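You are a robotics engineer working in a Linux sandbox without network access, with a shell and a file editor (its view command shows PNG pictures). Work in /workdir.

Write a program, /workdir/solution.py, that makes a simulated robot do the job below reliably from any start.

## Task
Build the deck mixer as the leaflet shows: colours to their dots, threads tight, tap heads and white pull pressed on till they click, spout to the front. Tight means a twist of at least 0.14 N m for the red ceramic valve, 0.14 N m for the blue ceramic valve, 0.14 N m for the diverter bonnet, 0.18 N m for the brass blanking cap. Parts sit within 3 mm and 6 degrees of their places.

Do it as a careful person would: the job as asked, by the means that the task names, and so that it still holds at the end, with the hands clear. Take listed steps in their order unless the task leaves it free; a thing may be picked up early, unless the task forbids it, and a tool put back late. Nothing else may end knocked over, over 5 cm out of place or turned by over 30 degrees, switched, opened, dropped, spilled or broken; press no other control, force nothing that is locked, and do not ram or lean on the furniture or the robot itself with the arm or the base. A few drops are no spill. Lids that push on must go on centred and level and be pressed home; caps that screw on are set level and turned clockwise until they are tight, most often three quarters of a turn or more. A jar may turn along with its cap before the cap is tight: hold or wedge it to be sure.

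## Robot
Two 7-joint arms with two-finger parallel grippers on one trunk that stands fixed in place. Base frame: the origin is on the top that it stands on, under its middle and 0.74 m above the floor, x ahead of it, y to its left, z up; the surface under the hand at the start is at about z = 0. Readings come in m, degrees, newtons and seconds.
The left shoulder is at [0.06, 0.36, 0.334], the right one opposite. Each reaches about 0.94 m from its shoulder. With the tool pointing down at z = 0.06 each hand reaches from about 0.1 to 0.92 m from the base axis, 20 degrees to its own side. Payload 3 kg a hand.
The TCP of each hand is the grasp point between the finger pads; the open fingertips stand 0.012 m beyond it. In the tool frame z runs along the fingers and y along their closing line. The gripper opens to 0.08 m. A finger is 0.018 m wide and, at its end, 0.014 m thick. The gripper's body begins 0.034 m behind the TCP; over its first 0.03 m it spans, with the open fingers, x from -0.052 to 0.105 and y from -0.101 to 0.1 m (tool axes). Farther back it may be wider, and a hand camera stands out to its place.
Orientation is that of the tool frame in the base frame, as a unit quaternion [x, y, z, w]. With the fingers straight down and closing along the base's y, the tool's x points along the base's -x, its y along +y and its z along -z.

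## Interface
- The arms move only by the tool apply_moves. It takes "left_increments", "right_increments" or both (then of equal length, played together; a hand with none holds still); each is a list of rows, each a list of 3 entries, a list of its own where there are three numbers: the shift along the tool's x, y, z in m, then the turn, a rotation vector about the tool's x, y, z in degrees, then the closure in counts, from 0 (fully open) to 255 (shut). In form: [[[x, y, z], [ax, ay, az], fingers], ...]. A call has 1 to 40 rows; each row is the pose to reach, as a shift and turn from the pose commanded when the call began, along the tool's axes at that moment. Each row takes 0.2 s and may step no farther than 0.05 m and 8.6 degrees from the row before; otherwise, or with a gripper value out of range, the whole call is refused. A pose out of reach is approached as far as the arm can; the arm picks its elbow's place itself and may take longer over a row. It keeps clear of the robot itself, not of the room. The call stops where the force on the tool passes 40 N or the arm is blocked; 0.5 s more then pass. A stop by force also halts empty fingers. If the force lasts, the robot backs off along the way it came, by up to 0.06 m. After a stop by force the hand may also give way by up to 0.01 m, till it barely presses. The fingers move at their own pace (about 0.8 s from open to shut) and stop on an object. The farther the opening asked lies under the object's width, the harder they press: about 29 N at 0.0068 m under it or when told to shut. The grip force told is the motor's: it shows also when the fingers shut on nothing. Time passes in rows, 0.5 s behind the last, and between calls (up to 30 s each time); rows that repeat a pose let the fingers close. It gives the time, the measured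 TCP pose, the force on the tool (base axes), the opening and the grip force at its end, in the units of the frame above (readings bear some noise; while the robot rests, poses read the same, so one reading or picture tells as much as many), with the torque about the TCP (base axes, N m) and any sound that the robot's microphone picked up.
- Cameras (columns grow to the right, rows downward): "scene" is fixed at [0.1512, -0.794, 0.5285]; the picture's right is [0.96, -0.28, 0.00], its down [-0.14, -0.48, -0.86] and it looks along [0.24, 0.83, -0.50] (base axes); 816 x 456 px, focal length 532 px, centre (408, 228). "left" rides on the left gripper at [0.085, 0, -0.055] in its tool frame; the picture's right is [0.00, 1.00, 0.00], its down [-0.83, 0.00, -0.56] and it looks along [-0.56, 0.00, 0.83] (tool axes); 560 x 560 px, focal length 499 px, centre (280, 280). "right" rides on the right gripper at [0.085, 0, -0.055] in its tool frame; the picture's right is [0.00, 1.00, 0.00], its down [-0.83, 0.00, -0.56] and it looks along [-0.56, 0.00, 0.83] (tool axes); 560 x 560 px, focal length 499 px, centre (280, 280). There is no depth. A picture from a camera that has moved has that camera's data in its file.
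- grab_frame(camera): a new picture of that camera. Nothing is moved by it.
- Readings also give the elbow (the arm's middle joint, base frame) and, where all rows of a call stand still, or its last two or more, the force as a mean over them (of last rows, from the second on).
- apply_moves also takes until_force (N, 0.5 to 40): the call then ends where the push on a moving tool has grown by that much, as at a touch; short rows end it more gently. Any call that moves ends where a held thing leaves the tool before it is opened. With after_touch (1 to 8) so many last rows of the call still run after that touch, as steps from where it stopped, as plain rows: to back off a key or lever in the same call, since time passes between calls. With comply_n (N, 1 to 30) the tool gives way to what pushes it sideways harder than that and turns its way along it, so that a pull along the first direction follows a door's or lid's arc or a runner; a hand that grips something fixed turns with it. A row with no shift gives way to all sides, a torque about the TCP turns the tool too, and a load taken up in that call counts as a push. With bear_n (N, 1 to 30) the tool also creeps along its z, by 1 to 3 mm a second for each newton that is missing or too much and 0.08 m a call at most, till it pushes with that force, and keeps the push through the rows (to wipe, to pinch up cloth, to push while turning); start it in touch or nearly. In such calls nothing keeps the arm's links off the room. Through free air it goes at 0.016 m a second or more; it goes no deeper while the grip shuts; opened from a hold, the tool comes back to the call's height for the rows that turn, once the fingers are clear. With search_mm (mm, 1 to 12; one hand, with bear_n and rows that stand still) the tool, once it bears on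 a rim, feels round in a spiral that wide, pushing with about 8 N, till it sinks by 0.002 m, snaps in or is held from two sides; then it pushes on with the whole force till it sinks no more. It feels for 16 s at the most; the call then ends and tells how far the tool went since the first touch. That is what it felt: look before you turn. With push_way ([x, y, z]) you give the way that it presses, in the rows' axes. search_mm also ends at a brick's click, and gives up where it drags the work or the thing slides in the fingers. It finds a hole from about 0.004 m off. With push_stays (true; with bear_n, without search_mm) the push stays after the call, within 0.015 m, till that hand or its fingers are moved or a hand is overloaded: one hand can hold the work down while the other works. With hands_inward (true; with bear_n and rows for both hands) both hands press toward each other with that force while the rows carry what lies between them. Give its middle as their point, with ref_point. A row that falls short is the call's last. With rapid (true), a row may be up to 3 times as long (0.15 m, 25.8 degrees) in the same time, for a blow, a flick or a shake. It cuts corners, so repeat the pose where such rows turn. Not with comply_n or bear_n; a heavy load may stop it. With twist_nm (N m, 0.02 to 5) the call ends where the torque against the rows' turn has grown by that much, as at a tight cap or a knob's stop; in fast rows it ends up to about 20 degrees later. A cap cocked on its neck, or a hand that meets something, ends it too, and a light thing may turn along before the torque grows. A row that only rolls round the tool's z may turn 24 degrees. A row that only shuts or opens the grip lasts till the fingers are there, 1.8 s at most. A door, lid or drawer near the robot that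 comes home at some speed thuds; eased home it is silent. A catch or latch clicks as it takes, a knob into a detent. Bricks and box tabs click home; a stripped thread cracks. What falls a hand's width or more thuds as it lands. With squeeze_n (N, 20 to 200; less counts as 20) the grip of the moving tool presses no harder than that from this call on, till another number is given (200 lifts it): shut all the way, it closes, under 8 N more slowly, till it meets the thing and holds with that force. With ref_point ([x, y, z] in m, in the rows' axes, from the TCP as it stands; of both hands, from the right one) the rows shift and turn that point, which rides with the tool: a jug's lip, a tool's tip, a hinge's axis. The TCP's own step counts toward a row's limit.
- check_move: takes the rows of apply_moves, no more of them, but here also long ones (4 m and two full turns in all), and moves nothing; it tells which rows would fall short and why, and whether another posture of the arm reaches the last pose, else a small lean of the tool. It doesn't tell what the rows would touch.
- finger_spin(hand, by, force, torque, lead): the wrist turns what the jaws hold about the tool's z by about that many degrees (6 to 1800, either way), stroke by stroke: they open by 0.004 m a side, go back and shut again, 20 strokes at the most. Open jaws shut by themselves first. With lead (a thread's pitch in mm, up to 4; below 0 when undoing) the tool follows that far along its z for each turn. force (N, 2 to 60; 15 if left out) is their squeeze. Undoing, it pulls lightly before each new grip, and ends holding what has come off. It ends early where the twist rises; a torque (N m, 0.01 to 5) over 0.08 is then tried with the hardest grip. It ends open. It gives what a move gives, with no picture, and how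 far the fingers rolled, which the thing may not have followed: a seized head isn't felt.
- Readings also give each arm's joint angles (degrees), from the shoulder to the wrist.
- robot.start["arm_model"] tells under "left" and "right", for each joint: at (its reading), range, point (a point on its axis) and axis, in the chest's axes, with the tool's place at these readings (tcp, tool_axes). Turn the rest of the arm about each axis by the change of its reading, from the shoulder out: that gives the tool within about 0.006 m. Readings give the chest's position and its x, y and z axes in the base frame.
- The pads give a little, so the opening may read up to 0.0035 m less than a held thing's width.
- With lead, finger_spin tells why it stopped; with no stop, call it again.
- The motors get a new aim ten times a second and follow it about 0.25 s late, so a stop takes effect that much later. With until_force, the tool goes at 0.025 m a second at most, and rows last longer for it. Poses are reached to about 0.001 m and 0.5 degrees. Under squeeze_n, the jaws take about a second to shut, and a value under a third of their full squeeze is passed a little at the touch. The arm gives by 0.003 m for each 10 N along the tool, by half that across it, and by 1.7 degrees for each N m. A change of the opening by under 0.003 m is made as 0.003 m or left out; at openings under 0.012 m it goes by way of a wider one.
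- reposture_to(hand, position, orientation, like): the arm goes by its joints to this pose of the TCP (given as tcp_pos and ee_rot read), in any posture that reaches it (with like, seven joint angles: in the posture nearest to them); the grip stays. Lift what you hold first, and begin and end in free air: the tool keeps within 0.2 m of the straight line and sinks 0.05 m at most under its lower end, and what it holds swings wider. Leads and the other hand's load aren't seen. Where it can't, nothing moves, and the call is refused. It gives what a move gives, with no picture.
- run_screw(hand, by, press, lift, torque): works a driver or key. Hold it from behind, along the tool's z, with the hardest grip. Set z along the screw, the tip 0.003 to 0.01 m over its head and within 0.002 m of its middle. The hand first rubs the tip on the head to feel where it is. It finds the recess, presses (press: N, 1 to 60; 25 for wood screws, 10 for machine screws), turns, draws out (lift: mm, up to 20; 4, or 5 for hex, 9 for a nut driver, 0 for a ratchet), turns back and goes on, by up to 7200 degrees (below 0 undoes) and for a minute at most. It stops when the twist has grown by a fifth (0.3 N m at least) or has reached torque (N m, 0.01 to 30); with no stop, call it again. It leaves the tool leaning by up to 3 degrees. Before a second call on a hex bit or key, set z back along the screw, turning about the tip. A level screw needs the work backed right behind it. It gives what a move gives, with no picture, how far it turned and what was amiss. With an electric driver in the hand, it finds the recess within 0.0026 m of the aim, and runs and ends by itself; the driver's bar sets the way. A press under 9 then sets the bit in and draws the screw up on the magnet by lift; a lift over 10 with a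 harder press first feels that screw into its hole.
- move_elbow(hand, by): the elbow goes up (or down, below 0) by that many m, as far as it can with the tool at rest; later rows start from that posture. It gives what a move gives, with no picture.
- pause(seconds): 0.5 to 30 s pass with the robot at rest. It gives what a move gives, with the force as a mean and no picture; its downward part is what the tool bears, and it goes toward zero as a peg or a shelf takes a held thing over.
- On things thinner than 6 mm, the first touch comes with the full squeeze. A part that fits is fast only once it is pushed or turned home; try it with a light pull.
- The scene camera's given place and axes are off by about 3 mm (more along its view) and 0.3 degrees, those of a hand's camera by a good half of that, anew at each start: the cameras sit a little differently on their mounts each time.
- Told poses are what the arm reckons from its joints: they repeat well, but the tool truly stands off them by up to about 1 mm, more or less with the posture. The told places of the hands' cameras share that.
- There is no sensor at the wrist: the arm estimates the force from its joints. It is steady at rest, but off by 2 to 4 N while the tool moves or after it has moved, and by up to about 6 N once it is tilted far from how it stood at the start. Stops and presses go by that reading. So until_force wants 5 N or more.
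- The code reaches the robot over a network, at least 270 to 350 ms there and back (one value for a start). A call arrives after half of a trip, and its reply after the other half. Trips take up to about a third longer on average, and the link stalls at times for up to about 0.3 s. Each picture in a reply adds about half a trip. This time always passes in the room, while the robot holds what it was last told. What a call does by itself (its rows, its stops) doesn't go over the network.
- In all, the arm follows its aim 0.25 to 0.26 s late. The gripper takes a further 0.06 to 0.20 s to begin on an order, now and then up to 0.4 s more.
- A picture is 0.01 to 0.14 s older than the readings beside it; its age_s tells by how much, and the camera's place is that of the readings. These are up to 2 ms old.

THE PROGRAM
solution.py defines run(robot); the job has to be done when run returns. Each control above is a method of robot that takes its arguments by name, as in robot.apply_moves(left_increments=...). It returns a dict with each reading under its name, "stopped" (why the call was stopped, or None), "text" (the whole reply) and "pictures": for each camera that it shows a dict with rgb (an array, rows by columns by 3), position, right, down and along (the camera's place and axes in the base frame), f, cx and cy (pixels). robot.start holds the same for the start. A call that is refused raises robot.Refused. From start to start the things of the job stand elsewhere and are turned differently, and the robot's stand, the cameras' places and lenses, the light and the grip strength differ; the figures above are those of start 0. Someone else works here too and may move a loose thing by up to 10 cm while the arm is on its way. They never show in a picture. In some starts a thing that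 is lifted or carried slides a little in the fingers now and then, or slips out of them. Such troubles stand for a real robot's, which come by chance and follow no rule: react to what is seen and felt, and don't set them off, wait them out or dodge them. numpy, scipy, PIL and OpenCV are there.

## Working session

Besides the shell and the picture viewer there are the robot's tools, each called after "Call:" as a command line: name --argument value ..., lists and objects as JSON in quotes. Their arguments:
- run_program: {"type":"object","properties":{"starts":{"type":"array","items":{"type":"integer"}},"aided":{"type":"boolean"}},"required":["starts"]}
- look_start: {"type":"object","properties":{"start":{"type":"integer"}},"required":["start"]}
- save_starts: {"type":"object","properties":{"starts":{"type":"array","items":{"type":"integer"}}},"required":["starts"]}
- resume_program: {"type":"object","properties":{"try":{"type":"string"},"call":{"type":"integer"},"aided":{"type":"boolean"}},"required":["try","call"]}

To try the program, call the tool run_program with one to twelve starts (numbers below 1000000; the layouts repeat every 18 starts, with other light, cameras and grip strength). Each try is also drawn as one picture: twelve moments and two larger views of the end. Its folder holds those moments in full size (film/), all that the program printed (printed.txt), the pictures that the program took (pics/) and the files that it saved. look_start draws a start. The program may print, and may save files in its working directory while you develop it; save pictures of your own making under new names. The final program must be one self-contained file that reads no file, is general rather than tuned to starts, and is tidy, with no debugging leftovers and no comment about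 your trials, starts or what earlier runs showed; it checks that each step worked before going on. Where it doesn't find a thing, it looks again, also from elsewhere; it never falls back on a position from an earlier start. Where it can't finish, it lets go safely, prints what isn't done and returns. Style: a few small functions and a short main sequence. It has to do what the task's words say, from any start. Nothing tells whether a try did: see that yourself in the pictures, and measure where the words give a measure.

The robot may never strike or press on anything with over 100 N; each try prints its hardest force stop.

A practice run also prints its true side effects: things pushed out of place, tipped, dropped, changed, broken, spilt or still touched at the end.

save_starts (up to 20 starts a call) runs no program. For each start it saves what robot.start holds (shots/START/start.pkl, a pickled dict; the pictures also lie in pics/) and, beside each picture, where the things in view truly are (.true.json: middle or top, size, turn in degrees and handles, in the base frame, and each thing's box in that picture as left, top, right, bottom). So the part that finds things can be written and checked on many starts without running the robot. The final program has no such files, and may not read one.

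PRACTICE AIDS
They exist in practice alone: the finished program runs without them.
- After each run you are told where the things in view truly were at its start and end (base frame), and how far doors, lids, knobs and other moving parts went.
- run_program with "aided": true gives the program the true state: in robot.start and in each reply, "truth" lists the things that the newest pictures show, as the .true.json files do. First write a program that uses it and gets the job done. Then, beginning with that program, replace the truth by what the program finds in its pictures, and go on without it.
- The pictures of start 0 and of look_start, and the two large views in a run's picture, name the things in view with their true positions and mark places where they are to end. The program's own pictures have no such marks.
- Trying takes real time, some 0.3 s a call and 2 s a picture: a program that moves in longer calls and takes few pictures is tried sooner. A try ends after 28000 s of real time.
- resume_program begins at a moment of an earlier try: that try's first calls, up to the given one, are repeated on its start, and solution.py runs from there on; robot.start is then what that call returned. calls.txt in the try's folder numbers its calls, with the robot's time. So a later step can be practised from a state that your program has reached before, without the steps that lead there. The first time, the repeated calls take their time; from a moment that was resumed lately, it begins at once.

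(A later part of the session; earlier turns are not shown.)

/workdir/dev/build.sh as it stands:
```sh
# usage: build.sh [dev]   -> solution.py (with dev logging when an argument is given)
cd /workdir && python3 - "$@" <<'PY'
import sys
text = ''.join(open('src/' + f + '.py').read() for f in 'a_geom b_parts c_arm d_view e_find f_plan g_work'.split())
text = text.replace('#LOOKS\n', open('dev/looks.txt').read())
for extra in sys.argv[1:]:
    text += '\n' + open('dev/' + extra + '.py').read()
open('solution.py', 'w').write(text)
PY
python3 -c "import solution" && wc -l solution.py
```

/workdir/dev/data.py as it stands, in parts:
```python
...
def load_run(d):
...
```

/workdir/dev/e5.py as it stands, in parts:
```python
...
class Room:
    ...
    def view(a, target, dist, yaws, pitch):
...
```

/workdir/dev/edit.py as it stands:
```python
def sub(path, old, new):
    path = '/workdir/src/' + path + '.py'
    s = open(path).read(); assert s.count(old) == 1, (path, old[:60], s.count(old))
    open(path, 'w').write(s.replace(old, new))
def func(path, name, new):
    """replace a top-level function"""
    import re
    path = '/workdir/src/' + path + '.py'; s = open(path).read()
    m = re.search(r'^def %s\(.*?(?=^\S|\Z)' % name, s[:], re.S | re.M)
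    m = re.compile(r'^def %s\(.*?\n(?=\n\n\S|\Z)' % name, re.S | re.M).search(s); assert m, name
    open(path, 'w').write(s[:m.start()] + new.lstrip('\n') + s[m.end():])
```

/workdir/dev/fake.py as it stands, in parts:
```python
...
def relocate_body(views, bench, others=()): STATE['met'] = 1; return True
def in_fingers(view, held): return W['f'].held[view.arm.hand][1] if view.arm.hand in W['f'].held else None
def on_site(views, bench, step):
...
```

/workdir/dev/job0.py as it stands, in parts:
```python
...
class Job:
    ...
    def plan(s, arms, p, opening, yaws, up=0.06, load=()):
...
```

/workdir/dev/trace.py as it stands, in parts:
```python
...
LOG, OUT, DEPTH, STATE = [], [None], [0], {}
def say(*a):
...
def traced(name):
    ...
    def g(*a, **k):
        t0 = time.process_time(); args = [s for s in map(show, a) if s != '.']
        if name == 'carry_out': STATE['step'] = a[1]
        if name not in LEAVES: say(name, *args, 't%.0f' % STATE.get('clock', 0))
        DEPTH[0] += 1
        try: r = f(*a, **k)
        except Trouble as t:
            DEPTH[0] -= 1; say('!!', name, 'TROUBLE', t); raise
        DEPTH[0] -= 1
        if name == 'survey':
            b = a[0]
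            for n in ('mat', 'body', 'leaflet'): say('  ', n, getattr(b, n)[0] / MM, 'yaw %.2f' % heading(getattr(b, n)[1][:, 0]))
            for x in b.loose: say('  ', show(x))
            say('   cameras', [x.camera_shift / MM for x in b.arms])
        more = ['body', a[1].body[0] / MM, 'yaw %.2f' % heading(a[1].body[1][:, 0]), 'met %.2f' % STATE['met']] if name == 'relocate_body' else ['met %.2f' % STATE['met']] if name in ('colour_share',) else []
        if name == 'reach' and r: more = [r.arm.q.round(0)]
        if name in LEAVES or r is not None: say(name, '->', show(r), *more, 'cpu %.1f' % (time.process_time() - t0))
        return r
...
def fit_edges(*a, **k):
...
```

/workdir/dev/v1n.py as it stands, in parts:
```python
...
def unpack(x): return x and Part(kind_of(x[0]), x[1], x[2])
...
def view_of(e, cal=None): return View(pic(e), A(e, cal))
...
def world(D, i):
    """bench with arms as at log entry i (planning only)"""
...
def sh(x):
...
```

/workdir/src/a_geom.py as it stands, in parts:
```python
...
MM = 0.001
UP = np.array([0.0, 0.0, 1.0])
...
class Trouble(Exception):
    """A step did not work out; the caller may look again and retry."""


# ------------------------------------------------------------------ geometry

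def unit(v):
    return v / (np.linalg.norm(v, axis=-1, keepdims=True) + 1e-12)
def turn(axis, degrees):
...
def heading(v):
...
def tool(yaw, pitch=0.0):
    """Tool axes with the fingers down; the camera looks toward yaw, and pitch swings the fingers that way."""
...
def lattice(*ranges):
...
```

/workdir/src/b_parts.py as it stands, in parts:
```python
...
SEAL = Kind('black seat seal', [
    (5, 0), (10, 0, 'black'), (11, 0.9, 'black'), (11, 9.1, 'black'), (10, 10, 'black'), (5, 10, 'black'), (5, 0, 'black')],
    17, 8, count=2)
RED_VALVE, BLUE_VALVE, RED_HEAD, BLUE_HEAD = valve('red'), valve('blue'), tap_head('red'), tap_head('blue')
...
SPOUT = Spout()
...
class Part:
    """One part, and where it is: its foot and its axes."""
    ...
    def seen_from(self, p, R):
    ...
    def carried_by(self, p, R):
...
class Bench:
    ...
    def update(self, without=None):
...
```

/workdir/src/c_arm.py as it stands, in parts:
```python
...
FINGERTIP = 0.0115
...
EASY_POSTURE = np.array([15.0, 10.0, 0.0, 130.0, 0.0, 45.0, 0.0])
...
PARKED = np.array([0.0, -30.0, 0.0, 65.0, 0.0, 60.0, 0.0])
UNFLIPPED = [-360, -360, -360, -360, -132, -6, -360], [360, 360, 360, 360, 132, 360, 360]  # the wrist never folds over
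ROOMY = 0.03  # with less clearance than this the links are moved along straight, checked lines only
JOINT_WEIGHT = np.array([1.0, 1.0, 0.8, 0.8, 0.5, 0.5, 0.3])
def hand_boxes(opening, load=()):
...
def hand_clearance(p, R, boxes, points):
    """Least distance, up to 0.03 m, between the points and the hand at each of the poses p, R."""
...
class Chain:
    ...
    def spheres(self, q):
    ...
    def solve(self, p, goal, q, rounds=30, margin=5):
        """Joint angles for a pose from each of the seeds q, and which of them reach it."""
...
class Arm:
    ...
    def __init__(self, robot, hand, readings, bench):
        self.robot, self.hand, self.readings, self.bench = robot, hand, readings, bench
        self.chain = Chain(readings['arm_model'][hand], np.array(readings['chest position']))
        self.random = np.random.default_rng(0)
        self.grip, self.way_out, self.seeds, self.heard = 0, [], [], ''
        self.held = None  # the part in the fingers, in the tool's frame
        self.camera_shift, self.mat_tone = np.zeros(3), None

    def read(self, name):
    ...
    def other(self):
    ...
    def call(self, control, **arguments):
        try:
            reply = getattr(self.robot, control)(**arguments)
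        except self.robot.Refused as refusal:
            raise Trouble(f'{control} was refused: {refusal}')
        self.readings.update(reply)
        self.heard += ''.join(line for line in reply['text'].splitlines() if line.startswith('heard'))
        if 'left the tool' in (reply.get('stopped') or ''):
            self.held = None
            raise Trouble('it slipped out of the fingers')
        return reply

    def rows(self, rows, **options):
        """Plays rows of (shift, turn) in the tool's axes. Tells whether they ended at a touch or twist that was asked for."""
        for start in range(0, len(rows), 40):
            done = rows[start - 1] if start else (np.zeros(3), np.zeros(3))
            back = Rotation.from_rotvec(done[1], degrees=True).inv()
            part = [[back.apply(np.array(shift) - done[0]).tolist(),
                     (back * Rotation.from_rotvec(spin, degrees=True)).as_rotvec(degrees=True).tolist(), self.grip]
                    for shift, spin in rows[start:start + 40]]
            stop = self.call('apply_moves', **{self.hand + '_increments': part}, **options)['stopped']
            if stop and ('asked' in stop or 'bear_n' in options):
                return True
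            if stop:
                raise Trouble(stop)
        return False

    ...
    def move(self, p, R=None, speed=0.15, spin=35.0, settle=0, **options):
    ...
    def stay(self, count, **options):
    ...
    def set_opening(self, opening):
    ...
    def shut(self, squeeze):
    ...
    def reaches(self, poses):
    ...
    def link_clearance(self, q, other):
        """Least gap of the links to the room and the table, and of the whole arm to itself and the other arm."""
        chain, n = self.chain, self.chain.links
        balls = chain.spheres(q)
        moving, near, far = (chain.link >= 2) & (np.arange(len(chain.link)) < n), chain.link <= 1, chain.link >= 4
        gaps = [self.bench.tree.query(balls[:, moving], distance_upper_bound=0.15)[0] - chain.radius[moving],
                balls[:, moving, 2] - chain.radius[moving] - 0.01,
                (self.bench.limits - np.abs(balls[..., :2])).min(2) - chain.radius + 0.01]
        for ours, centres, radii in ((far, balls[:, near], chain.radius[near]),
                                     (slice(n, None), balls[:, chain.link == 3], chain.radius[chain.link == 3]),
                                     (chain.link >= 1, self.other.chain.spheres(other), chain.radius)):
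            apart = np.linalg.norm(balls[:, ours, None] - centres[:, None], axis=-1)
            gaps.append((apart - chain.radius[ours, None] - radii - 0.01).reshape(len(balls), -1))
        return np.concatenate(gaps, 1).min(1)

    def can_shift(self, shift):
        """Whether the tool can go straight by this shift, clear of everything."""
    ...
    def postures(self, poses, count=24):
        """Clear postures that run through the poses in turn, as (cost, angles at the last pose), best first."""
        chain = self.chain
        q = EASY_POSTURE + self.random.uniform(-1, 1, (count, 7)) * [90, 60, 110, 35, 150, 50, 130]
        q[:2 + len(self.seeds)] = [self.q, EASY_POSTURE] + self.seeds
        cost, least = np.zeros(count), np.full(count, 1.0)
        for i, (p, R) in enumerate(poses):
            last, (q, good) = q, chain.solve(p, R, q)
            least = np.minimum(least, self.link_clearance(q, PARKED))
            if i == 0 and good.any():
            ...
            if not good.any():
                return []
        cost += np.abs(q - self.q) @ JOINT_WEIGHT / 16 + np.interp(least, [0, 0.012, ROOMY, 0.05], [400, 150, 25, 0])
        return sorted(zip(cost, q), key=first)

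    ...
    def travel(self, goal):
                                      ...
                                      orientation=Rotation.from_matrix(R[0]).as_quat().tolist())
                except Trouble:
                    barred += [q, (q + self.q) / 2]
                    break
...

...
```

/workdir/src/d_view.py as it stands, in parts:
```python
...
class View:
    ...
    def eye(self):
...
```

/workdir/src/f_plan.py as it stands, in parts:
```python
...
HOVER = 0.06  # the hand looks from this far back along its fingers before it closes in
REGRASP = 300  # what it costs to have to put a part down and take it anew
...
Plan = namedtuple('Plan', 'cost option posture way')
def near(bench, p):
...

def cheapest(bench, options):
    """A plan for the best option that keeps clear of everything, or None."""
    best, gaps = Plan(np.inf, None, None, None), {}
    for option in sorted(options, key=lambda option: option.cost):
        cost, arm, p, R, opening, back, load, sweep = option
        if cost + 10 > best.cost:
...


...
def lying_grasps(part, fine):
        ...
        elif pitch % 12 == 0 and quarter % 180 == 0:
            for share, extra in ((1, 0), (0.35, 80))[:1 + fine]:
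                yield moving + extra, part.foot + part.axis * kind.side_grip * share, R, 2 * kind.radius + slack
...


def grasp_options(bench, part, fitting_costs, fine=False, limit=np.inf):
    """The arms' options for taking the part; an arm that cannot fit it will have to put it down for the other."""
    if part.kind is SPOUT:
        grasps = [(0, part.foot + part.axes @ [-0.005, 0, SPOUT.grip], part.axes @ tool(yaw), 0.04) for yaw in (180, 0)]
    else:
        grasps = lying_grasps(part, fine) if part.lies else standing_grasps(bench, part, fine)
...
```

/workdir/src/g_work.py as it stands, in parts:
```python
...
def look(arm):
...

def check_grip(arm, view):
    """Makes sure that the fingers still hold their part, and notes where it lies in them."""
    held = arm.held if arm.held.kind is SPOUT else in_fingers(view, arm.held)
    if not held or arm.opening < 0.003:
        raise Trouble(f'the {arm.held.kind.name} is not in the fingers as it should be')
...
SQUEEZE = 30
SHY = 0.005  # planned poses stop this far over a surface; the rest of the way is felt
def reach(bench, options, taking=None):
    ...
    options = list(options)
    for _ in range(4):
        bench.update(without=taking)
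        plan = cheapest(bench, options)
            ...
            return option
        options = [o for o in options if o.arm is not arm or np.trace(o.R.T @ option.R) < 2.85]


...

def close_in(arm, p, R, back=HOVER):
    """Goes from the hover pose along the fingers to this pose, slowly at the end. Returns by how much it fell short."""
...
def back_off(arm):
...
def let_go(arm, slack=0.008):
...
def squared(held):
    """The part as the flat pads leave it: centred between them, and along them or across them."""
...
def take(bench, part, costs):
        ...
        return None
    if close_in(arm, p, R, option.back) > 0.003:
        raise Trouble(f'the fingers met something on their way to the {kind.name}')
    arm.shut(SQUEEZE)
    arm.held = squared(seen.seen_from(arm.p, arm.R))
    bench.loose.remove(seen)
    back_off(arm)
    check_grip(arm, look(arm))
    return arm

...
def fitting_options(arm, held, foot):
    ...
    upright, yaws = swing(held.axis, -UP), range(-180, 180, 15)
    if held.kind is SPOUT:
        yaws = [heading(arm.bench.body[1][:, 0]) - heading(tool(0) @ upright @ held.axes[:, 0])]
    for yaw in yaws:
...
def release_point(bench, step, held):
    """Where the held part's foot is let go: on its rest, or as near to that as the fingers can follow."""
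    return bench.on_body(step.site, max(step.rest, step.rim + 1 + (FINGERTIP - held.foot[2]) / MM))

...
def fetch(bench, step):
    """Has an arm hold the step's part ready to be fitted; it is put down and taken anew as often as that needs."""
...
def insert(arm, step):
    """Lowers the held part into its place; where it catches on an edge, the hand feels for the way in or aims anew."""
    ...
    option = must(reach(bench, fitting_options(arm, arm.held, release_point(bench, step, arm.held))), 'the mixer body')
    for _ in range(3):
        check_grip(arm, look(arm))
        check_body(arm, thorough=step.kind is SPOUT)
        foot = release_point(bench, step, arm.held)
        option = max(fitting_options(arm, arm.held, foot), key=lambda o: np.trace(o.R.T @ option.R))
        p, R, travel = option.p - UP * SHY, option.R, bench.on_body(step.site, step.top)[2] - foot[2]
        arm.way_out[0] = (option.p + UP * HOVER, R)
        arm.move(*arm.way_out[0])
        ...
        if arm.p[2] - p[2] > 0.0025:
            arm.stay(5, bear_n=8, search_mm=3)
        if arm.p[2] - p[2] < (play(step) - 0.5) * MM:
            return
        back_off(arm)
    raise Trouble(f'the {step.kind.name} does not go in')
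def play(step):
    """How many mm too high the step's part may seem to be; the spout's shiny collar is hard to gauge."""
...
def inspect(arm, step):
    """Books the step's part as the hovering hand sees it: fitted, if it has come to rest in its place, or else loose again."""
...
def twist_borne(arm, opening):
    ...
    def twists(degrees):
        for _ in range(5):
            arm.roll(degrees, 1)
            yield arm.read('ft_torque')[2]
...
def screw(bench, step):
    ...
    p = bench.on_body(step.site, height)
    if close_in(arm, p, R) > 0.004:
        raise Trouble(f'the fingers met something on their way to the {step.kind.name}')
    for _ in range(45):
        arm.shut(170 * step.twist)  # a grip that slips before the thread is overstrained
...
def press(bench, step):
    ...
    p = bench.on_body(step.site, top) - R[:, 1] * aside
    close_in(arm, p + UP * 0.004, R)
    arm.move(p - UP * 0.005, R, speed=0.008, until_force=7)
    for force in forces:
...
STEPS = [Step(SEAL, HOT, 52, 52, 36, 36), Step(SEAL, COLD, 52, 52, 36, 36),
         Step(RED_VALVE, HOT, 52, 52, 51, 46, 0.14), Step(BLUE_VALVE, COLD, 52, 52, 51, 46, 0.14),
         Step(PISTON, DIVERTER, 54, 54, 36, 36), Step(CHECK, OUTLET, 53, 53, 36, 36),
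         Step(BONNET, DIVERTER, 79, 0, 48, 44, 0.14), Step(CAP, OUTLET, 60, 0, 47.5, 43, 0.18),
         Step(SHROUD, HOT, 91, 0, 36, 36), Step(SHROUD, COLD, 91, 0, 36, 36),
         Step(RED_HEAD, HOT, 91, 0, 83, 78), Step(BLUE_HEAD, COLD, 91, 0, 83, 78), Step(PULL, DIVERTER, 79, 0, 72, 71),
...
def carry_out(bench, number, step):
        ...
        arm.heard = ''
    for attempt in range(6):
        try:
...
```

```bash
cd /workdir; cat > dev/s1.py <<'EOF'
exec(open('/workdir/dev/v1n.py').read())
import collections
D = load_run('032_start168'); b, arm = world(D, 38)
part = next(p for p in b.loose if p.kind is BLUE_VALVE); print(sh(part)); print([sh(p) for p in b.loose if np.linalg.norm(p.middle - part.middle) < 0.2]); print(b.mat[0])
for a in b.arms: b.arms[0].readings[a.hand + '_joint angles'] = PARKED
b.update(without=part)
costs = dict.fromkeys(b.arms, 1)
res = []
opts = [o for o in grasp_options(b, part, costs, fine=True) if o.back == 0.036]
print(len(opts))
for o in opts:
    cost, arm, p, R, opening, back, load, sweep = o
    poses = [(p - R[:, 2] * back * k, R) for k in (0, 0.1, 0.25, 0.5, 1)]
    gap = hand_clearance(*zip(*poses), hand_boxes(opening, load), near(b, p)).min()
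    c = arm.chain
    # hand spheres against the left base
    hand = c.link == 6; S = p + (c.centre[hand] - c.tcp) @ c.axes @ R.T
    B = b.arms[0].chain.spheres(PARKED)[0][:7]; g2 = (np.linalg.norm(S[:, None] - B, axis=2) - c.radius[hand, None] - c.radius[:7] - 0.01).min()
    res.append((min(gap - 0.002, g2), gap, g2, o))
res.sort(key=lambda r: -r[0])
for m, gap, g2, o in res[:40]:
    q = EASY_POSTURE + o.arm.random.uniform(-1, 1, (24, 7)) * [90, 60, 110, 35, 150, 50, 130]
    q, good = o.arm.chain.solve(o.p, o.R, q); lc = o.arm.link_clearance(q, PARKED)
    print(sh(o), 'open %.0f cloud %.1f base %.1f' % (o.opening / MM, gap / MM, g2 / MM), 'ik', good.sum(), 'link %.1f' % (lc[good].max() / MM if good.any() else -99))
EOF
python3 dev/s1.py | cut -c1-250
```

```text
<blue ceramic valve mid [177.1 358.1  20. ] tilt 89.3 hd -135>
['<chrome shroud mid [201.1 266.8  24.5] tilt 0.0 hd 0>', '<red tap head mid [279.8 340.2  19.5] tilt 0.0 hd 0>', '<blue ceramic valve mid [177.1 358.1  20. ] tilt 89.3 hd -135>', '<white diverter pull mid [365.2 360.4  15. ] tilt 0.0 hd 0>']
[0.3  0.06 0.  ]
1092
<c858 right p [187.8 368.8  21.9] yaw 15 lean 48 back 0.036> open 53 cloud 8.3 base -0.5 ik 0 link -99.0
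<c858 left p [187.8 368.8  21.9] yaw 15 lean 48 back 0.036> open 53 cloud 8.3 base -0.5 ik 17 link -0.5
<c876 left p [187.8 368.8  21.9] yaw 9 lean 48 back 0.036> open 54 cloud 0.2 base -0.7 ik 20 link -0.7
<c876 right p [187.8 368.8  21.9] yaw 9 lean 48 back 0.036> open 54 cloud 0.2 base -0.7 ik 0 link -99.0
<c852 left p [187.8 368.8  21.7] yaw -171 lean 24 back 0.036> open 54 cloud 7.8 base -2.7 ik 0 link -99.0
<c852 right p [187.8 368.8  21.7] yaw -171 lean 24 back 0.036> open 54 cloud 7.8 base -2.7 ik 13 link -2.7
<c840 right p [187.8 368.8  21.9] yaw 21 lean 48 back 0.036> open 51 cloud 9.2 base -2.9 ik 0 link -99.0
<c840 left p [187.8 368.8  21.9] yaw 21 lean 48 back 0.036> open 51 cloud 9.2 base -2.9 ik 21 link -2.9
<c834 right p [187.8 368.8  21.7] yaw -165 lean 24 back 0.036> open 53 cloud 12.1 base -3.2 ik 12 link -3.2
<c834 left p [187.8 368.8  21.7] yaw -165 lean 24 back 0.036> open 53 cloud 12.1 base -3.2 ik 0 link -99.0
<c822 right p [187.8 368.8  21.9] yaw 27 lean 48 back 0.036> open 49 cloud 4.6 base -6.1 ik 0 link -99.0
<c822 left p [187.8 368.8  21.9] yaw 27 lean 48 back 0.036> open 49 cloud 4.6 base -6.1 ik 16 link -6.1
<c816 right p [187.8 368.8  21.7] yaw -159 lean 24 back 0.036> open 51 cloud 16.4 base -6.3 ik 15 link -6.3
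<c816 left p [187.8 368.8  21.7] yaw -159 lean 24 back 0.036> open 51 cloud 16.4 base -6.3 ik 0 link -99.0
<c804 right p [187.8 368.8  21.9] yaw 33 lean 48 back 0.036> open 47 cloud -0.3 base -9.3 ik 0 link -99.0
<c804 left p [187.8 368.8  21.9] yaw 33 lean 48 back 0.036> open 47 cloud -0.3 base -9.3 ik 16 link -8.8
<c798 right p [187.8 368.8  21.7] yaw -153 lean 24 back 0.036> open 49 cloud 20.6 base -9.5 ik 5 link -9.5
<c798 left p [187.8 368.8  21.7] yaw -153 lean 24 back 0.036> open 49 cloud 20.6 base -9.5 ik 0 link -99.0
<c796 right p [178.1 359.2  21.9] yaw 9 lean 48 back 0.036> open 54 cloud -1.8 base -10.3 ik 0 link -99.0
<c796 left p [178.1 359.2  21.9] yaw 9 lean 48 back 0.036> open 54 cloud -1.8 base -10.3 ik 17 link -10.3
<c778 right p [178.1 359.2  21.9] yaw 15 lean 48 back 0.036> open 53 cloud 2.9 base -11.7 ik 0 link -99.0
<c778 left p [178.1 359.2  21.9] yaw 15 lean 48 back 0.036> open 53 cloud 2.9 base -11.7 ik 16 link -11.6
<c856 left p [177.1 358.1  21.9] yaw -9 lean 48 back 0.036> open 75 cloud -10.2 base -11.4 ik 20 link -11.0
<c856 right p [177.1 358.1  21.9] yaw -9 lean 48 back 0.036> open 75 cloud -10.2 base -11.4 ik 17 link -11.4
<c838 left p [177.1 358.1  21.9] yaw -15 lean 48 back 0.036> open 73 cloud -10.3 base -11.9 ik 17 link -11.9
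<c838 right p [177.1 358.1  21.9] yaw -15 lean 48 back 0.036> open 73 cloud -10.3 base -11.9 ik 19 link -11.9
<c772 left p [178.1 359.2  21.7] yaw -171 lean 24 back 0.036> open 54 cloud 0.4 base -12.3 ik 0 link -99.0
<c772 right p [178.1 359.2  21.7] yaw -171 lean 24 back 0.036> open 54 cloud 0.4 base -12.3 ik 15 link -12.3
<c786 right p [187.8 368.8  21.9] yaw 39 lean 48 back 0.036> open 45 cloud -3.2 base -12.6 ik 0 link -99.0
<c786 left p [187.8 368.8  21.9] yaw 39 lean 48 back 0.036> open 45 cloud -3.2 base -12.6 ik 21 link -12.5
<c780 right p [187.8 368.8  21.7] yaw -147 lean 24 back 0.036> open 47 cloud 15.3 base -12.7 ik 0 link -99.0
<c780 left p [187.8 368.8  21.7] yaw -147 lean 24 back 0.036> open 47 cloud 15.3 base -12.7 ik 0 link -99.0
<c832 left p [177.1 358.1  21.7] yaw 171 lean 24 back 0.036> open 75 cloud -5.2 base -13.4 ik 0 link -99.0
<c832 right p [177.1 358.1  21.7] yaw 171 lean 24 back 0.036> open 75 cloud -5.2 base -13.4 ik 13 link -13.4
<c786 left p [187.8 368.8  20.6] yaw -153 lean 12 back 0.036> open 49 cloud 15.2 base -13.8 ik 0 link -99.0
<c786 right p [187.8 368.8  20.6] yaw -153 lean 12 back 0.036> open 49 cloud 15.2 base -13.8 ik 12 link -13.8
<c768 right p [187.8 368.8  20.6] yaw -147 lean 12 back 0.036> open 47 cloud 18.7 base -14.6 ik 14 link -14.6
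<c768 left p [187.8 368.8  20.6] yaw -147 lean 12 back 0.036> open 47 cloud 18.7 base -14.6 ik 0 link -99.0
<c760 right p [178.1 359.2  21.9] yaw 21 lean 48 back 0.036> open 51 cloud 11.5 base -14.8 ik 0 link -99.0
<c760 left p [178.1 359.2  21.9] yaw 21 lean 48 back 0.036> open 51 cloud 11.5 base -14.8 ik 20 link -14.8
```

```bash
cd /workdir; cat > /tmp/ed.py <<'EOF'
exec(open('/workdir/dev/edit.py').read())
sub('a_geom', '''    """A step did not work out; the caller may look again and retry."""
''', '''    """A step did not work out; the caller may look again and retry."""


class Refusal(Trouble):
    """The robot would not make a move."""
''')
sub('c_arm', "raise Trouble(f'{control} was refused: {refusal}')", "raise Refusal(f'{control} was refused: {refusal}')")
sub('c_arm', "                except Trouble:\n", "                except Refusal:\n")
sub('c_arm', "ROOMY = 0.03  #", "MAST = np.linspace([[0.029, 0, 0]], [[-0.11, 0, 0.55]], 24, axis=1)  # the post between the arms\nROOMY = 0.034  #")
sub('c_arm', """                                     (chain.link >= 1, self.other.chain.spheres(other), chain.radius)):
""", """                                     (chain.link >= 1, self.other.chain.spheres(other), chain.radius),
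                                     (chain.link >= 2, MAST, 0.008)):
""")
sub('c_arm', "- radii - 0.01).reshape", "- radii - 0.006).reshape")
sub('c_arm', "[0, 0.012, ROOMY, 0.05], [400, 150, 25, 0]", "[0, 0.016, ROOMY, 0.054], [500, 150, 25, 0]")
sub('c_arm', "self.grip, self.way_out, self.seeds, self.heard = 0, [], [], ''\n", "self.grip, self.way_out, self.seeds, self.heard = 0, [], [], ''\n        self.failures = []  # poses that it has failed to get to\n")
sub('c_arm', "if stop and ('asked' in stop or 'bear_n' in options):", "if stop and ('asked' in stop or 'bear_n' in options or 'until_force' in options and 'force' in stop):")
sub('f_plan', '''def cheapest(bench, options):
    """A plan for the best option that keeps clear of everything, or None."""
    best, gaps = Plan(np.inf, None, None, None), {}
    for option in sorted(options, key=lambda option: option.cost):
''', '''def wary(option):
    """The option, made dearer for each time that its arm has failed there; the more so, the more alike the hand was turned."""
    unlike = [3 - np.trace(R.T @ option.R) for p, R in option.arm.failures if np.linalg.norm(p - option.p) < 0.03]
    return option._replace(cost=option.cost + sum(60 + 400 / (1 + 15 * k) for k in unlike))


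def cheapest(bench, options):
    """A plan for the best option that keeps clear of everything, or None."""
    best, gaps = Plan(np.inf, None, None, None), {}
    for option in sorted(map(wary, options), key=first):
''')
sub('f_plan', "for share, extra in ((1, 0), (0.35, 80))[:1 + fine]:", "for share, extra in ((1, 0), (0.35, 80), (0, 160))[:1 + 2 * fine]:")
sub('g_work', "    for _ in range(4):\n        bench.update(without=taking)", "    for _ in range(5):\n        bench.update(without=taking)")
sub('g_work', "        options = [o for o in options if o.arm is not arm or np.trace(o.R.T @ option.R) < 2.85]\n", "        arm.failures.append((option.p, option.R))\n")
sub('g_work', '''def check_grip(arm, view):
    """Makes sure that the fingers still hold their part, and notes where it lies in them."""
    held = arm.held if arm.held.kind is SPOUT else in_fingers(view, arm.held)
''', '''def check_grip(arm, *or_else):
    """Makes sure that the fingers still hold their part, as thought or else in one of these ways, and notes how."""
    held = arm.held if arm.held.kind is SPOUT else in_fingers(look(arm), [arm.held, *or_else])
''')
sub('g_work', "        check_grip(arm, look(arm))\n        check_body", "        check_grip(arm)\n        check_body")
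sub('g_work', '''    if close_in(arm, p, R, option.back) > 0.003:
        raise Trouble(f'the fingers met something on their way to the {kind.name}')
    arm.shut(SQUEEZE)
    arm.held = squared(seen.seen_from(arm.p, arm.R))
    bench.loose.remove(seen)
    back_off(arm)
    check_grip(arm, look(arm))
''', '''    if not arm.reaches([(p - R[:, 2] * option.back, R), (p, R)]):
        arm.failures.append((p, R))
        return None
    close_in(arm, p, R, option.back)
    arm.shut(SQUEEZE)
    as_met = seen.seen_from(arm.p, arm.R)
    arm.held = squared(as_met)
    bench.loose.remove(seen)
    back_off(arm)
    check_grip(arm, *[as_met] * seen.lies)
''')
func('g_work', 'close_in', '''
def close_in(arm, p, R, back=HOVER, leeway=0.003):
    """Goes from the hover pose along the fingers to this pose, slowly at the end."""
    arm.way_out[0] = (p - R[:, 2] * back, R)
    arm.move(p - R[:, 2] * 0.034, R, speed=0.06)
    if not arm.move(p - R[:, 2] * 0.004, R, speed=0.025, until_force=10):
        arm.move(p, R, speed=0.008, settle=1, until_force=10)
    if np.linalg.norm(arm.p - p) > leeway:
        arm.failures.append((p, R))
        raise Trouble('the fingers do not get to their place')
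''')
sub('g_work', '''    if close_in(arm, p, R) > 0.004:
        raise Trouble(f'the fingers met something on their way to the {step.kind.name}')
''', '''    close_in(arm, p, R, leeway=0.004)
''')
sub('g_work', "    close_in(arm, p + UP * 0.004, R)\n", "    close_in(arm, p + UP * 0.004, R, leeway=0.006)\n")
sub('g_work', "step.rim + 1 + (FINGERTIP", "step.rim + 2 + (FINGERTIP")
sub('g_work', "for attempt in range(6):", "for attempt in range(9):")
func('e_find', 'in_fingers', '''
def in_fingers(view, expected):
    """Where the picture shows the held part in the tool's frame; it may have slid or swung. None if it is not there."""
    view.held, fits = [], []
    for held in expected:
        for slide, swing in lattice((0, 0.004), (0, 1)):
            part = held.carried_by(view.p - UP * slide, view.R)
            *motion, met = fit_edges([view], [part], view.R, (1.5, 0.7, 3, swing, 3 * swing, 2 * swing))
            fits.append((met - 0.04 * swing, part.carried_by(*motion)))
    met, part = max(fits, key=first)
    return part.seen_from(view.p, view.R) if met > 0.3 else None
''')
EOF
python3 /tmp/ed.py; sh dev/build.sh trace
cat > dev/s1.py <<'EOF'
exec(open('/workdir/dev/v1n.py').read())
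for run, i, seen in (('032_start149', 28, ((272.1, -397.2, 13.6), 159, (252.7, -389.7, 15.7))), ('032_start150', 42, ((193.6, 374.9, 20.1), -135, (188.8, 370.2, 22.7))), ('032_start168', 61, ((193.9, 374.3, 20.7), -135, (190, 369.9, 23.3)))):
    D = load_run(run); e = D['log'][i]; v = view_of(e); held = unpack(e['held'])
    part = Part(held.kind, np.array(seen[0]) * MM, turn(UP, seen[1]) @ turn([0, 1, 0], 90)).seen_from(np.array(seen[2]) * MM, e['R'])
    r = in_fingers(v, [held, part]); print(run, sh(r and r.carried_by(e['p'], e['R'])), [(t['centre'], t['yaw']) for t in e['truth'] if t['name'] == held.kind.name])
    if r: print('   met', fit_edges([v], [r.carried_by(e['p'], e['R'])], np.eye(3), [0.2] * 6)[2])
D = load_run('032_start142'); b, arm = world(D, 20); L = b.arms[0]
for tag, qs in (('no', ([74,19,11,140,-9,22,-11],[72,19,13,139,-11,23,-145],[89,18,-2,140,2,22,56],[90,12,-3,140,1,28,56],[103,19,-15,139,12,23,-132],[71,13,15,140,-7,28,-113],[81,14,3,142,0,22,-139],[89,1,1,145,-13,41,-100])), ('ok', ([61,20,22,139,-19,24,-140],[88.9,10.6,-6.8,142,1.9,26.1,50.1],[82,8.9,4.5,138.7,-1.3,32.4,-17.4],[88.7,2.8,-2.3,140.4,4.1,43.5,-69.6], [73.8,9.8,8.2,144.8,-0.6,22.2,-134.6]))):
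    print(tag, L.link_clearance(np.array(qs, float), PARKED) / MM)
for run, i, kind, near_ in (('032_start168', 38, BLUE_VALVE, None), ('032_start142', 16, SEAL, (87, -126)), ('032_start174', 27, RED_VALVE, None)):
    D = load_run(run); b, arm = world(D, i)
    part = min((p for p in b.loose if p.kind is kind), key=lambda p: p.foot[0]); b.update(without=part); print(sh(part))
    for k in range(3):
        t0 = time.time(); plan = cheapest(b, grasp_options(b, part, {b.arms[0]: 1, b.arms[1]: 50 if kind is not RED_VALVE else 300})) or cheapest(b, grasp_options(b, part, dict.fromkeys(b.arms, 1), fine=True))
        print('  ', plan and (sh(plan.option), round(plan.cost), plan.posture.round()), '%.1f s' % (time.time() - t0))
        if plan: plan.option.arm.failures.append((plan.option.p, plan.option.R))
EOF
python3 dev/s1.py
```

```text
1861 solution.py
032_start149 <red ceramic valve mid [ 287.5 -413.6   54.3] tilt 91.4 hd 157> [([0.288, -0.414, 0.054], -114.0)]
   met 0.7802568
032_start150 <blue ceramic valve mid [219.6 372.5  56.6] tilt 88.5 hd -133> [([0.219, 0.373, 0.059], -42.0)]
   met 0.67698646
032_start168 <blue ceramic valve mid [218.9 370.3  57.9] tilt 88.4 hd -132> [([0.218, 0.371, 0.059], -42.0)]
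   met 0.6100292
no [ -2.1    1.64  -6.68   1.9   -1.36   4.93   9.7  -19.73]
ok [12.32 27.75 13.86 18.98 21.51]
<blue ceramic valve mid [177.1 358.1  20. ] tilt 89.3 hd -135>
   ('<c898 left p [193.  374.   21.9] yaw 15 lean 48 back 0.060>', 1259, array([-23.,   9.,  12., 162.,   1.,  57.,   3.])) 60.2 s
   ('<c874 right p [193.  374.   21.7] yaw -165 lean 24 back 0.060>', 1261, array([  57.,   73.,   36.,   45.,  -14.,   80., -118.])) 61.9 s
   ('<c1296 right p [193.  374.   21.7] yaw -171 lean 24 back 0.060>', 1690, array([  57.,   72.,   33.,   47.,  -10.,   77., -114.])) 60.9 s
<black seat seal mid [  86.5 -125.4    5. ] tilt 0.0 hd 0>
   ('<c1 left p [  86.5 -125.4   17. ] yaw -105 lean 0 back 0.060>', 62, array([ 22.,  38.,  59., 135., -58.,  39.,  21.])) 1.0 s
   ('<c69 left p [  86.5 -125.4   17. ] yaw 120 lean 0 back 0.060>', 136, array([  22.,   39.,   60.,  135.,  -59.,   39., -113.])) 1.4 s
   ('<c145 left p [  86.5 -125.4   17. ] yaw -30 lean 0 back 0.060>', 213, array([ 26.,  34.,  55., 136., -53.,  35.,  93.])) 1.4 s
<red ceramic valve mid [ 205.3 -295.2   28.5] tilt 0.0 hd 0>
   ('<c1 left p [ 205.3 -295.2   41. ] yaw -180 lean 0 back 0.060>', 389, array([ 36.,  46.,  45.,  99., -39.,  53., -83.])) 10.0 s
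   ('<c412 left p [ 205.3 -295.2   41. ] yaw 75 lean 42 back 0.060>', 655, array([ 81.,  33.,  -4., 115., 108.,  21.,  52.])) 11.2 s
   ('<c342 right p [ 205.3 -295.2   41. ] yaw 75 lean 42 back 0.060>', 668, array([-39., -55.,  93., 160.,  33.,  66., -66.])) 10.4 s
```

```bash
cd /workdir; cat > /tmp/ed.py <<'EOF'
exec(open('/workdir/dev/edit.py').read())
sub('f_plan', '''def grasp_options(bench, part, fitting_costs, fine=False, limit=np.inf):
    """The arms' options for taking the part; an arm that cannot fit it will have to put it down for the other."""
    if part.kind is SPOUT:
        grasps = [(0, part.foot + part.axes @ [-0.005, 0, SPOUT.grip], part.axes @ tool(yaw), 0.04) for yaw in (180, 0)]
''', '''def spout_grasps(spout):
    """Grasps of the spout's riser: from above, or if it has fallen, from its side with the fingers toward its foot."""
    if not spout.lies:
        return [(0, spout.foot + spout.axes @ [-0.005, 0, SPOUT.grip], spout.axes @ tool(yaw), 0.04) for yaw in (180, 0)]
    return [(REGRASP - 4 * pitch, spout.foot + spout.axis * along, tool(heading(-spout.axis), pitch), 0.04)
            for along in (0.068, 0.055) for pitch in range(0, 31, 6)]


def grasp_options(bench, part, fitting_costs, fine=False, limit=np.inf):
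    """The arms' options for taking the part; an arm that cannot fit it will have to put it down for the other."""
    if part.kind is SPOUT:
        grasps = spout_grasps(part)
''')
sub('g_work', '''    held = arm.held if arm.held.kind is SPOUT else in_fingers(look(arm), [arm.held, *or_else])
''', '''    hidden = arm.held.kind is SPOUT and not arm.held.lies
    held = arm.held if hidden else in_fingers(look(arm), [arm.held, *or_else])
''')
sub('g_work', '''    if held.kind is SPOUT:
        yaws = [heading''', '''    if held.kind is SPOUT and not held.lies:
        yaws = [heading''')
sub('g_work', '''            arm.stay(5, bear_n=8, search_mm=3)
        if arm.p[2] - p[2] < (play(step) - 0.5) * MM:
            return
''', '''            arm.stay(5, bear_n=8, search_mm=3, push_way=(-UP @ R).tolist())
        if arm.p[2] - p[2] < (play(step) - 0.5) * MM:
            arm.way_out[0] = (p - R[:, 2] * (HOVER + SHY), R)
            return
''')
sub('g_work', '''    for _ in range(3):
        arm = fetch(bench, step)
        insert(arm, step)
        let_go(arm)
        back_off(arm)
        if not inspect(arm, step):
''', '''    for _ in range(4):
        arm = fetch(bench, step)
        insert(arm, step)
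        sideways, part = arm.held.lies, arm.held.carried_by(arm.p, arm.R)
        let_go(arm)
        back_off(arm)
        if sideways:  # a fallen spout is first stood in its boss, and then taken from above
            bench.loose.append(part)
        elif not inspect(arm, step):
''')
EOF
python3 /tmp/ed.py; grep -n "def lies" -A2 src/b_parts.py; sed -n '/^def insert/,/^def play/p' src/g_work.py
```

```text
165:    def lies(self):
166-        return 50 < self.tilt < 130
167-
def insert(arm, step):
    """Lowers the held part into its place; where it catches on an edge, the hand feels for the way in or aims anew."""
    bench = arm.bench
    option = must(reach(bench, fitting_options(arm, arm.held, release_point(bench, step, arm.held))), 'the mixer body')
    for _ in range(3):
        check_grip(arm)
        check_body(arm, thorough=step.kind is SPOUT)
        foot = release_point(bench, step, arm.held)
        option = max(fitting_options(arm, arm.held, foot), key=lambda o: np.trace(o.R.T @ option.R))
        p, R, travel = option.p - UP * SHY, option.R, bench.on_body(step.site, step.top)[2] - foot[2]
        arm.way_out[0] = (option.p + UP * HOVER, R)
        arm.move(*arm.way_out[0])
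        arm.move(p + UP * (travel + 0.005), R, speed=0.04, settle=2, until_force=12)
        arm.move(p - UP * 0.001, R, speed=0.008, until_force=8)
        if arm.p[2] - p[2] > 0.0025:
            arm.stay(5, bear_n=8, search_mm=3, push_way=(-UP @ R).tolist())
        if arm.p[2] - p[2] < (play(step) - 0.5) * MM:
            arm.way_out[0] = (p - R[:, 2] * (HOVER + SHY), R)
            return
        back_off(arm)
    raise Trouble(f'the {step.kind.name} does not go in')


def play(step):
```

```bash
cd /workdir; cat > dev/stress.py <<'EOF'
# practice only: lets parts fall once after lift-off, to exercise the recovery
_take, DROPPED, RND = take, [], np.random.default_rng(int(time.time() * 1000) % 100000)
def take(bench, part, costs):
    arm = _take(bench, part, costs)
    key = (part.kind, STATE['step'])
    if arm and key not in DROPPED:
        DROPPED.append(key)
        if part.kind is SPOUT or RND.random() < SHARE:
            shift = np.r_[RND.uniform(-0.03, 0.03, 2), RND.uniform(0, 0.03)]
            if arm.can_shift(shift): arm.move(arm.p + shift, arm.R)
            say('STRESS drop', part.kind.name)
            arm.held = None; arm.set_opening(arm.opening + 0.02); arm.stay(5); arm.shut(30)
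            raise Trouble('it slipped out of the fingers')
    return arm
SHARE = 0.5
EOF
cat > dev/spoutonly.py <<'EOF'
_survey, ALL = survey, list(STEPS)
def survey(bench):
    STEPS[:] = ALL; _survey(bench); STEPS[:] = ALL[-1:]
STEPS[:] = ALL[-1:]
EOF
sed -i 's/^_take, DROPPED/_take, DROPPED/' dev/stress.py; sh dev/build.sh trace stress spoutonly; sed -i "s/if name == 'reach' and r: more/if name == 'reach' and r: more/" dev/trace.py
```

```text
1895 solution.py
```

Call:
run_program --starts '[132,136,141,142]' --aided true

```text
start 132: the program ran to its end; ended at 125 s after 62 calls; force stops 0; side effects: mixer spout is still touched; picture: runs/034_start132/film.png
truly, at the start (base frame, m): chrome mixer body middle [0.266, 0.055, 0.034], turned -90.0 degrees; black seat seal middle [0.123, 0.235, 0.005], turned 73.0 degrees; chrome shroud middle [0.201, 0.267, 0.025], turned 179.0 degrees; black seat seal middle [0.205, -0.13, 0.011], turned -90.0 degrees; chrome shroud middle [0.28, -0.145, 0.025], turned -90.0 degrees; diverter piston middle [0.325, 0.223, 0.028], turned -15.0 degrees; swivel spout middle [0.341, -0.25, 0.068], turned -90.0 degrees; red ceramic valve middle [0.205, -0.195, 0.029], turned -90.0 degrees; red tap head middle [0.28, 0.34, 0.019], turned -90.0 degrees; blue ceramic valve middle [0.178, 0.359, 0.019], turned -45.0 degrees; blue tap head middle [0.205, -0.265, 0.019], turned -90.0 degrees; diverter bonnet middle [0.461, 0.325, 0.008], turned 75.0 degrees; white diverter pull middle [0.365, 0.36, 0.015], turned -90.0 degrees; brass blanking cap middle [0.409, -0.123, 0.017], turned -27.0 degrees; mixer leaflet middle [0.557, 0.008, 0.133], turned -89.0 degrees
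truly, at the end (base frame, m): chrome mixer body middle [0.266, 0.055, 0.034], turned -90.0 degrees; black seat seal middle [0.123, 0.235, 0.005], turned 73.0 degrees; chrome shroud middle [0.201, 0.267, 0.025], turned 179.0 degrees; black seat seal middle [0.205, -0.13, 0.011], turned -90.0 degrees; chrome shroud middle [0.28, -0.145, 0.025], turned -90.0 degrees; diverter piston middle [0.325, 0.223, 0.028], turned -15.0 degrees; swivel spout middle [0.337, -0.25, 0.128], turned -90.0 degrees; red ceramic valve middle [0.205, -0.195, 0.029], turned -90.0 degrees; red tap head middle [0.28, 0.34, 0.019], turned -90.0 degrees; blue ceramic valve middle [0.178, 0.359, 0.019], turned -45.0 degrees; blue tap head middle [0.205, -0.265, 0.019], turned -90.0 degrees; diverter bonnet middle [0.461, 0.325, 0.008], turned 75.0 degrees; white diverter pull middle [0.365, 0.36, 0.015], turned -90.0 degrees; brass blanking cap middle [0.409, -0.123, 0.017], turned -27.0 degrees; mixer leaflet middle [0.557, 0.008, 0.133], turned -89.0 degrees; green parts board middle [0.295, 0.055, 0.015], turned -90.0 degrees
ep)
  File "solution.py", line 1846, in g
    try: r = f(*a, **k)
             ~^^^^^^^^^
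  File "solution.py", line 1572, in fetch
    arm = take(bench, min(parts, key=lambda part: np.linalg.norm(part.foot - bench.on_body(step.site))), costs)
  File "solution.py", line 1879, in take
    arm = _take(bench, part, costs)
  File "solution.py", line 1846, in g
    try: r = f(*a, **k)
             ~^^^^^^^^^
  File "solution.py", line 1476, in take
    check_grip(arm, *[as_met] * seen.lies)
                     ~~~~~~~~~^~~~~~~~~~~
TypeError: can't multiply sequence by non-int of type 'numpy.bool'

start 136: the program ran to its end; ended at 121 s after 62 calls; force stops 0; side effects: mixer spout is still touched; picture: runs/034_start136/film.png
truly, at the start (base frame, m): chrome mixer body middle [0.317, -0.095, 0.034], turned -90.0 degrees; black seat seal middle [0.287, 0.08, 0.011], turned 139.0 degrees; black seat seal middle [0.227, -0.489, 0.005], turned 85.0 degrees; chrome shroud middle [0.414, -0.508, 0.019], turned 18.0 degrees; diverter piston middle [0.397, -0.011, 0.028], turned 161.0 degrees; green check valve middle [0.412, -0.201, 0.018], turned 79.0 degrees; swivel spout middle [0.391, -0.4, 0.068], turned -90.0 degrees; red ceramic valve middle [0.255, -0.345, 0.029], turned -90.0 degrees; red tap head middle [0.33, 0.19, 0.019], turned -90.0 degrees; blue ceramic valve middle [0.255, 0.155, 0.029], turned -90.0 degrees; blue tap head middle [0.255, -0.415, 0.019], turned -90.0 degrees; diverter bonnet middle [0.407, 0.316, 0.008], turned 164.0 degrees; white diverter pull middle [0.415, 0.21, 0.015], turned -90.0 degrees; brass blanking cap middle [0.447, -0.286, 0.017], turned -53.0 degrees; mixer leaflet middle [0.616, -0.065, 0.133], turned -89.0 degrees; green parts board middle [0.345, -0.095, 0.015], turned -90.0 degrees
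truly, at the end (base frame, m): chrome mixer body middle [0.317, -0.095, 0.034], turned -90.0 degrees; black seat seal middle [0.227, -0.489, 0.005], turned 85.0 degrees; chrome shroud middle [0.414, -0.508, 0.019], turned 18.0 degrees; diverter piston middle [0.397, -0.011, 0.028], turned 161.0 degrees; green check valve middle [0.412, -0.201, 0.018], turned 79.0 degrees; swivel spout middle [0.388, -0.4, 0.129], turned -90.0 degrees; red ceramic valve middle [0.255, -0.345, 0.029], turned -90.0 degrees; red tap head middle [0.33, 0.19, 0.019], turned -90.0 degrees; blue ceramic valve middle [0.255, 0.155, 0.029], turned -90.0 degrees; blue tap head middle [0.255, -0.415, 0.019], turned -90.0 degrees; diverter bonnet middle [0.407, 0.316, 0.008], turned 164.0 degrees; white diverter pull middle [0.415, 0.21, 0.015], turned -90.0 degrees; brass blanking cap middle [0.447, -0.286, 0.017], turned -53.0 degrees; green parts board middle [0.345, -0.095, 0.015], turned -90.0 degrees; mixer leaflet middle [0.616, -0.065, 0.133], turned -89.0 degrees
truly, parts that move: boot dryer key slides from 0 (shut) to 4 (open) mm: -0 at the start, -0 to -0 on the way, -0 at the end
ep)
  File "solution.py", line 1846, in g
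    try: r = f(*a, **k)
             ~^^^^^^^^^
  File "solution.py", line 1572, in fetch
    arm = take(bench, min(parts, key=lambda part: np.linalg.norm(part.foot - bench.on_body(step.site))), costs)
  File "solution.py", line 1879, in take
    arm = _take(bench, part, costs)
  File "solution.py", line 1846, in g
    try: r = f(*a, **k)
             ~^^^^^^^^^
  File "solution.py", line 1476, in take
    check_grip(arm, *[as_met] * seen.lies)
                     ~~~~~~~~~^~~~~~~~~~~
TypeError: can't multiply sequence by non-int of type 'numpy.bool'

start 141: the program ran to its end; ended at 127 s after 62 calls; force stops 0; side effects: mixer spout is still touched; picture: runs/034_start141/film.png
truly, at the start (base frame, m): chrome mixer body middle [0.304, -0.104, 0.034], turned -90.0 degrees; black seat seal middle [0.24, 0.096, 0.011], turned -44.0 degrees; chrome shroud middle [0.32, 0.078, 0.025], turned 73.0 degrees; black seat seal middle [0.243, -0.289, 0.011], turned -90.0 degrees; chrome shroud middle [0.4, -0.509, 0.019], turned -64.0 degrees; diverter piston middle [0.46, 0.113, 0.028], turned -149.0 degrees; green check valve middle [0.4, -0.156, 0.018], turned 97.0 degrees; swivel spout middle [0.38, -0.408, 0.068], turned -90.0 degrees; red ceramic valve middle [0.243, -0.354, 0.029], turned -90.0 degrees; red tap head middle [0.315, 0.181, 0.019], turned -90.0 degrees; blue tap head middle [0.244, -0.424, 0.019], turned -90.0 degrees; diverter bonnet middle [0.477, 0.223, 0.012], turned -141.0 degrees; white diverter pull middle [0.4, 0.202, 0.015], turned -90.0 degrees; brass blanking cap middle [0.463, -0.203, 0.017], turned 119.0 degrees; mixer leaflet middle [0.611, -0.12, 0.133], turned -90.0 degrees; green parts board middle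 [0.332, -0.103, 0.015], turned -90.0 degrees
truly, at the end (base frame, m): chrome mixer body middle [0.303, -0.104, 0.034], turned -90.0 degrees; black seat seal middle [0.24, 0.096, 0.011], turned -44.0 degrees; chrome shroud middle [0.32, 0.078, 0.025], turned 73.0 degrees; black seat seal middle [0.243, -0.289, 0.011], turned -90.0 degrees; chrome shroud middle [0.4, -0.509, 0.019], turned -64.0 degrees; diverter piston middle [0.46, 0.113, 0.028], turned -149.0 degrees; green check valve middle [0.4, -0.156, 0.018], turned 97.0 degrees; swivel spout middle [0.376, -0.407, 0.127], turned -90.0 degrees; red ceramic valve middle [0.243, -0.354, 0.029], turned -90.0 degrees; red tap head middle [0.315, 0.181, 0.019], turned -90.0 degrees; blue ceramic valve middle [0.227, 0.252, 0.019], turned 164.0 degrees; blue tap head middle [0.244, -0.424, 0.019], turned -90.0 degrees; diverter bonnet middle [0.477, 0.223, 0.012], turned -141.0 degrees; white diverter pull middle [0.4, 0.202, 0.015], turned -90.0 degrees; brass blanking cap middle [0.463, -0.203, 0.017], turned 119.0 degrees; green parts board middle [0.332, -0.103, 0.015], turned -90.0 degrees
truly, parts that move: boot dryer key slides from 0 (shut) to 4 (open) mm: -0 at the start, -0 to -0 on the way, -0 at the end
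ep)
  File "solution.py", line 1846, in g
    try: r = f(*a, **k)
             ~^^^^^^^^^
  File "solution.py", line 1572, in fetch
    arm = take(bench, min(parts, key=lambda part: np.linalg.norm(part.foot - bench.on_body(step.site))), costs)
  File "solution.py", line 1879, in take
    arm = _take(bench, part, costs)
  File "solution.py", line 1846, in g
    try: r = f(*a, **k)
             ~^^^^^^^^^
  File "solution.py", line 1476, in take
    check_grip(arm, *[as_met] * seen.lies)
                     ~~~~~~~~~^~~~~~~~~~~
TypeError: can't multiply sequence by non-int of type 'numpy.bool'

start 142: the program ran to its end; ended at 123 s after 62 calls; force stops 0; side effects: mixer spout is still touched; picture: runs/034_start142/film.png
truly, at the start (base frame, m): chrome mixer body middle [0.317, -0.195, 0.034], turned -90.0 degrees; black seat seal middle [0.087, -0.126, 0.005], turned -156.0 degrees; chrome shroud middle [0.192, 0.039, 0.022], turned -76.0 degrees; black seat seal middle [0.187, -0.579, 0.005], turned -58.0 degrees; chrome shroud middle [0.352, -0.611, 0.019], turned -37.0 degrees; diverter piston middle [0.472, -0.007, 0.028], turned 109.0 degrees; green check valve middle [0.404, -0.2, 0.018], turned -95.0 degrees; swivel spout middle [0.391, -0.5, 0.068], turned -90.0 degrees; red ceramic valve middle [0.255, -0.445, 0.029], turned -90.0 degrees; red tap head middle [0.33, 0.09, 0.019], turned -90.0 degrees; blue ceramic valve middle [0.236, 0.167, 0.013], turned -7.0 degrees; blue tap head middle [0.255, -0.515, 0.019], turned -90.0 degrees; diverter bonnet middle [0.44, 0.233, 0.008], turned 145.0 degrees; white diverter pull middle [0.415, 0.12, 0.015], turned -27.0 degrees; brass blanking cap middle [0.463, -0.162, 0.017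], turned 17.0 degrees; mixer leaflet middle [0.613, -0.198, 0.133], turned -93.0 degrees
truly, at the end (base frame, m): chrome mixer body middle [0.317, -0.195, 0.034], turned -90.0 degrees; black seat seal middle [0.087, -0.126, 0.005], turned -156.0 degrees; chrome shroud middle [0.192, 0.039, 0.022], turned -76.0 degrees; chrome shroud middle [0.352, -0.611, 0.019], turned -37.0 degrees; diverter piston middle [0.472, -0.007, 0.028], turned 109.0 degrees; green check valve middle [0.404, -0.2, 0.018], turned -95.0 degrees; swivel spout middle [0.388, -0.501, 0.126], turned -90.0 degrees; red ceramic valve middle [0.255, -0.445, 0.029], turned -90.0 degrees; red tap head middle [0.33, 0.09, 0.019], turned -90.0 degrees; blue ceramic valve middle [0.236, 0.167, 0.013], turned -7.0 degrees; diverter bonnet middle [0.44, 0.233, 0.008], turned 145.0 degrees; white diverter pull middle [0.415, 0.12, 0.015], turned -27.0 degrees; brass blanking cap middle [0.463, -0.162, 0.017], turned 17.0 degrees; green parts board middle [0.345, -0.195, 0.015], turned -90.0 degrees; mixer leaflet middle [0.613, -0.198, 0.133], turned -93.0 degrees
ep)
  File "solution.py", line 1846, in g
    try: r = f(*a, **k)
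             ~^^^^^^^^^
  File "solution.py", line 1572, in fetch
    arm = take(bench, min(parts, key=lambda part: np.linalg.norm(part.foot - bench.on_body(step.site))), costs)
  File "solution.py", line 1879, in take
    arm = _take(bench, part, costs)
  File "solution.py", line 1846, in g
    try: r = f(*a, **k)
             ~^^^^^^^^^
  File "solution.py", line 1476, in take
    check_grip(arm, *[as_met] * seen.lies)
                     ~~~~~~~~~^~~~~~~~~~~
TypeError: can't multiply sequence by non-int of type 'numpy.bool'
```

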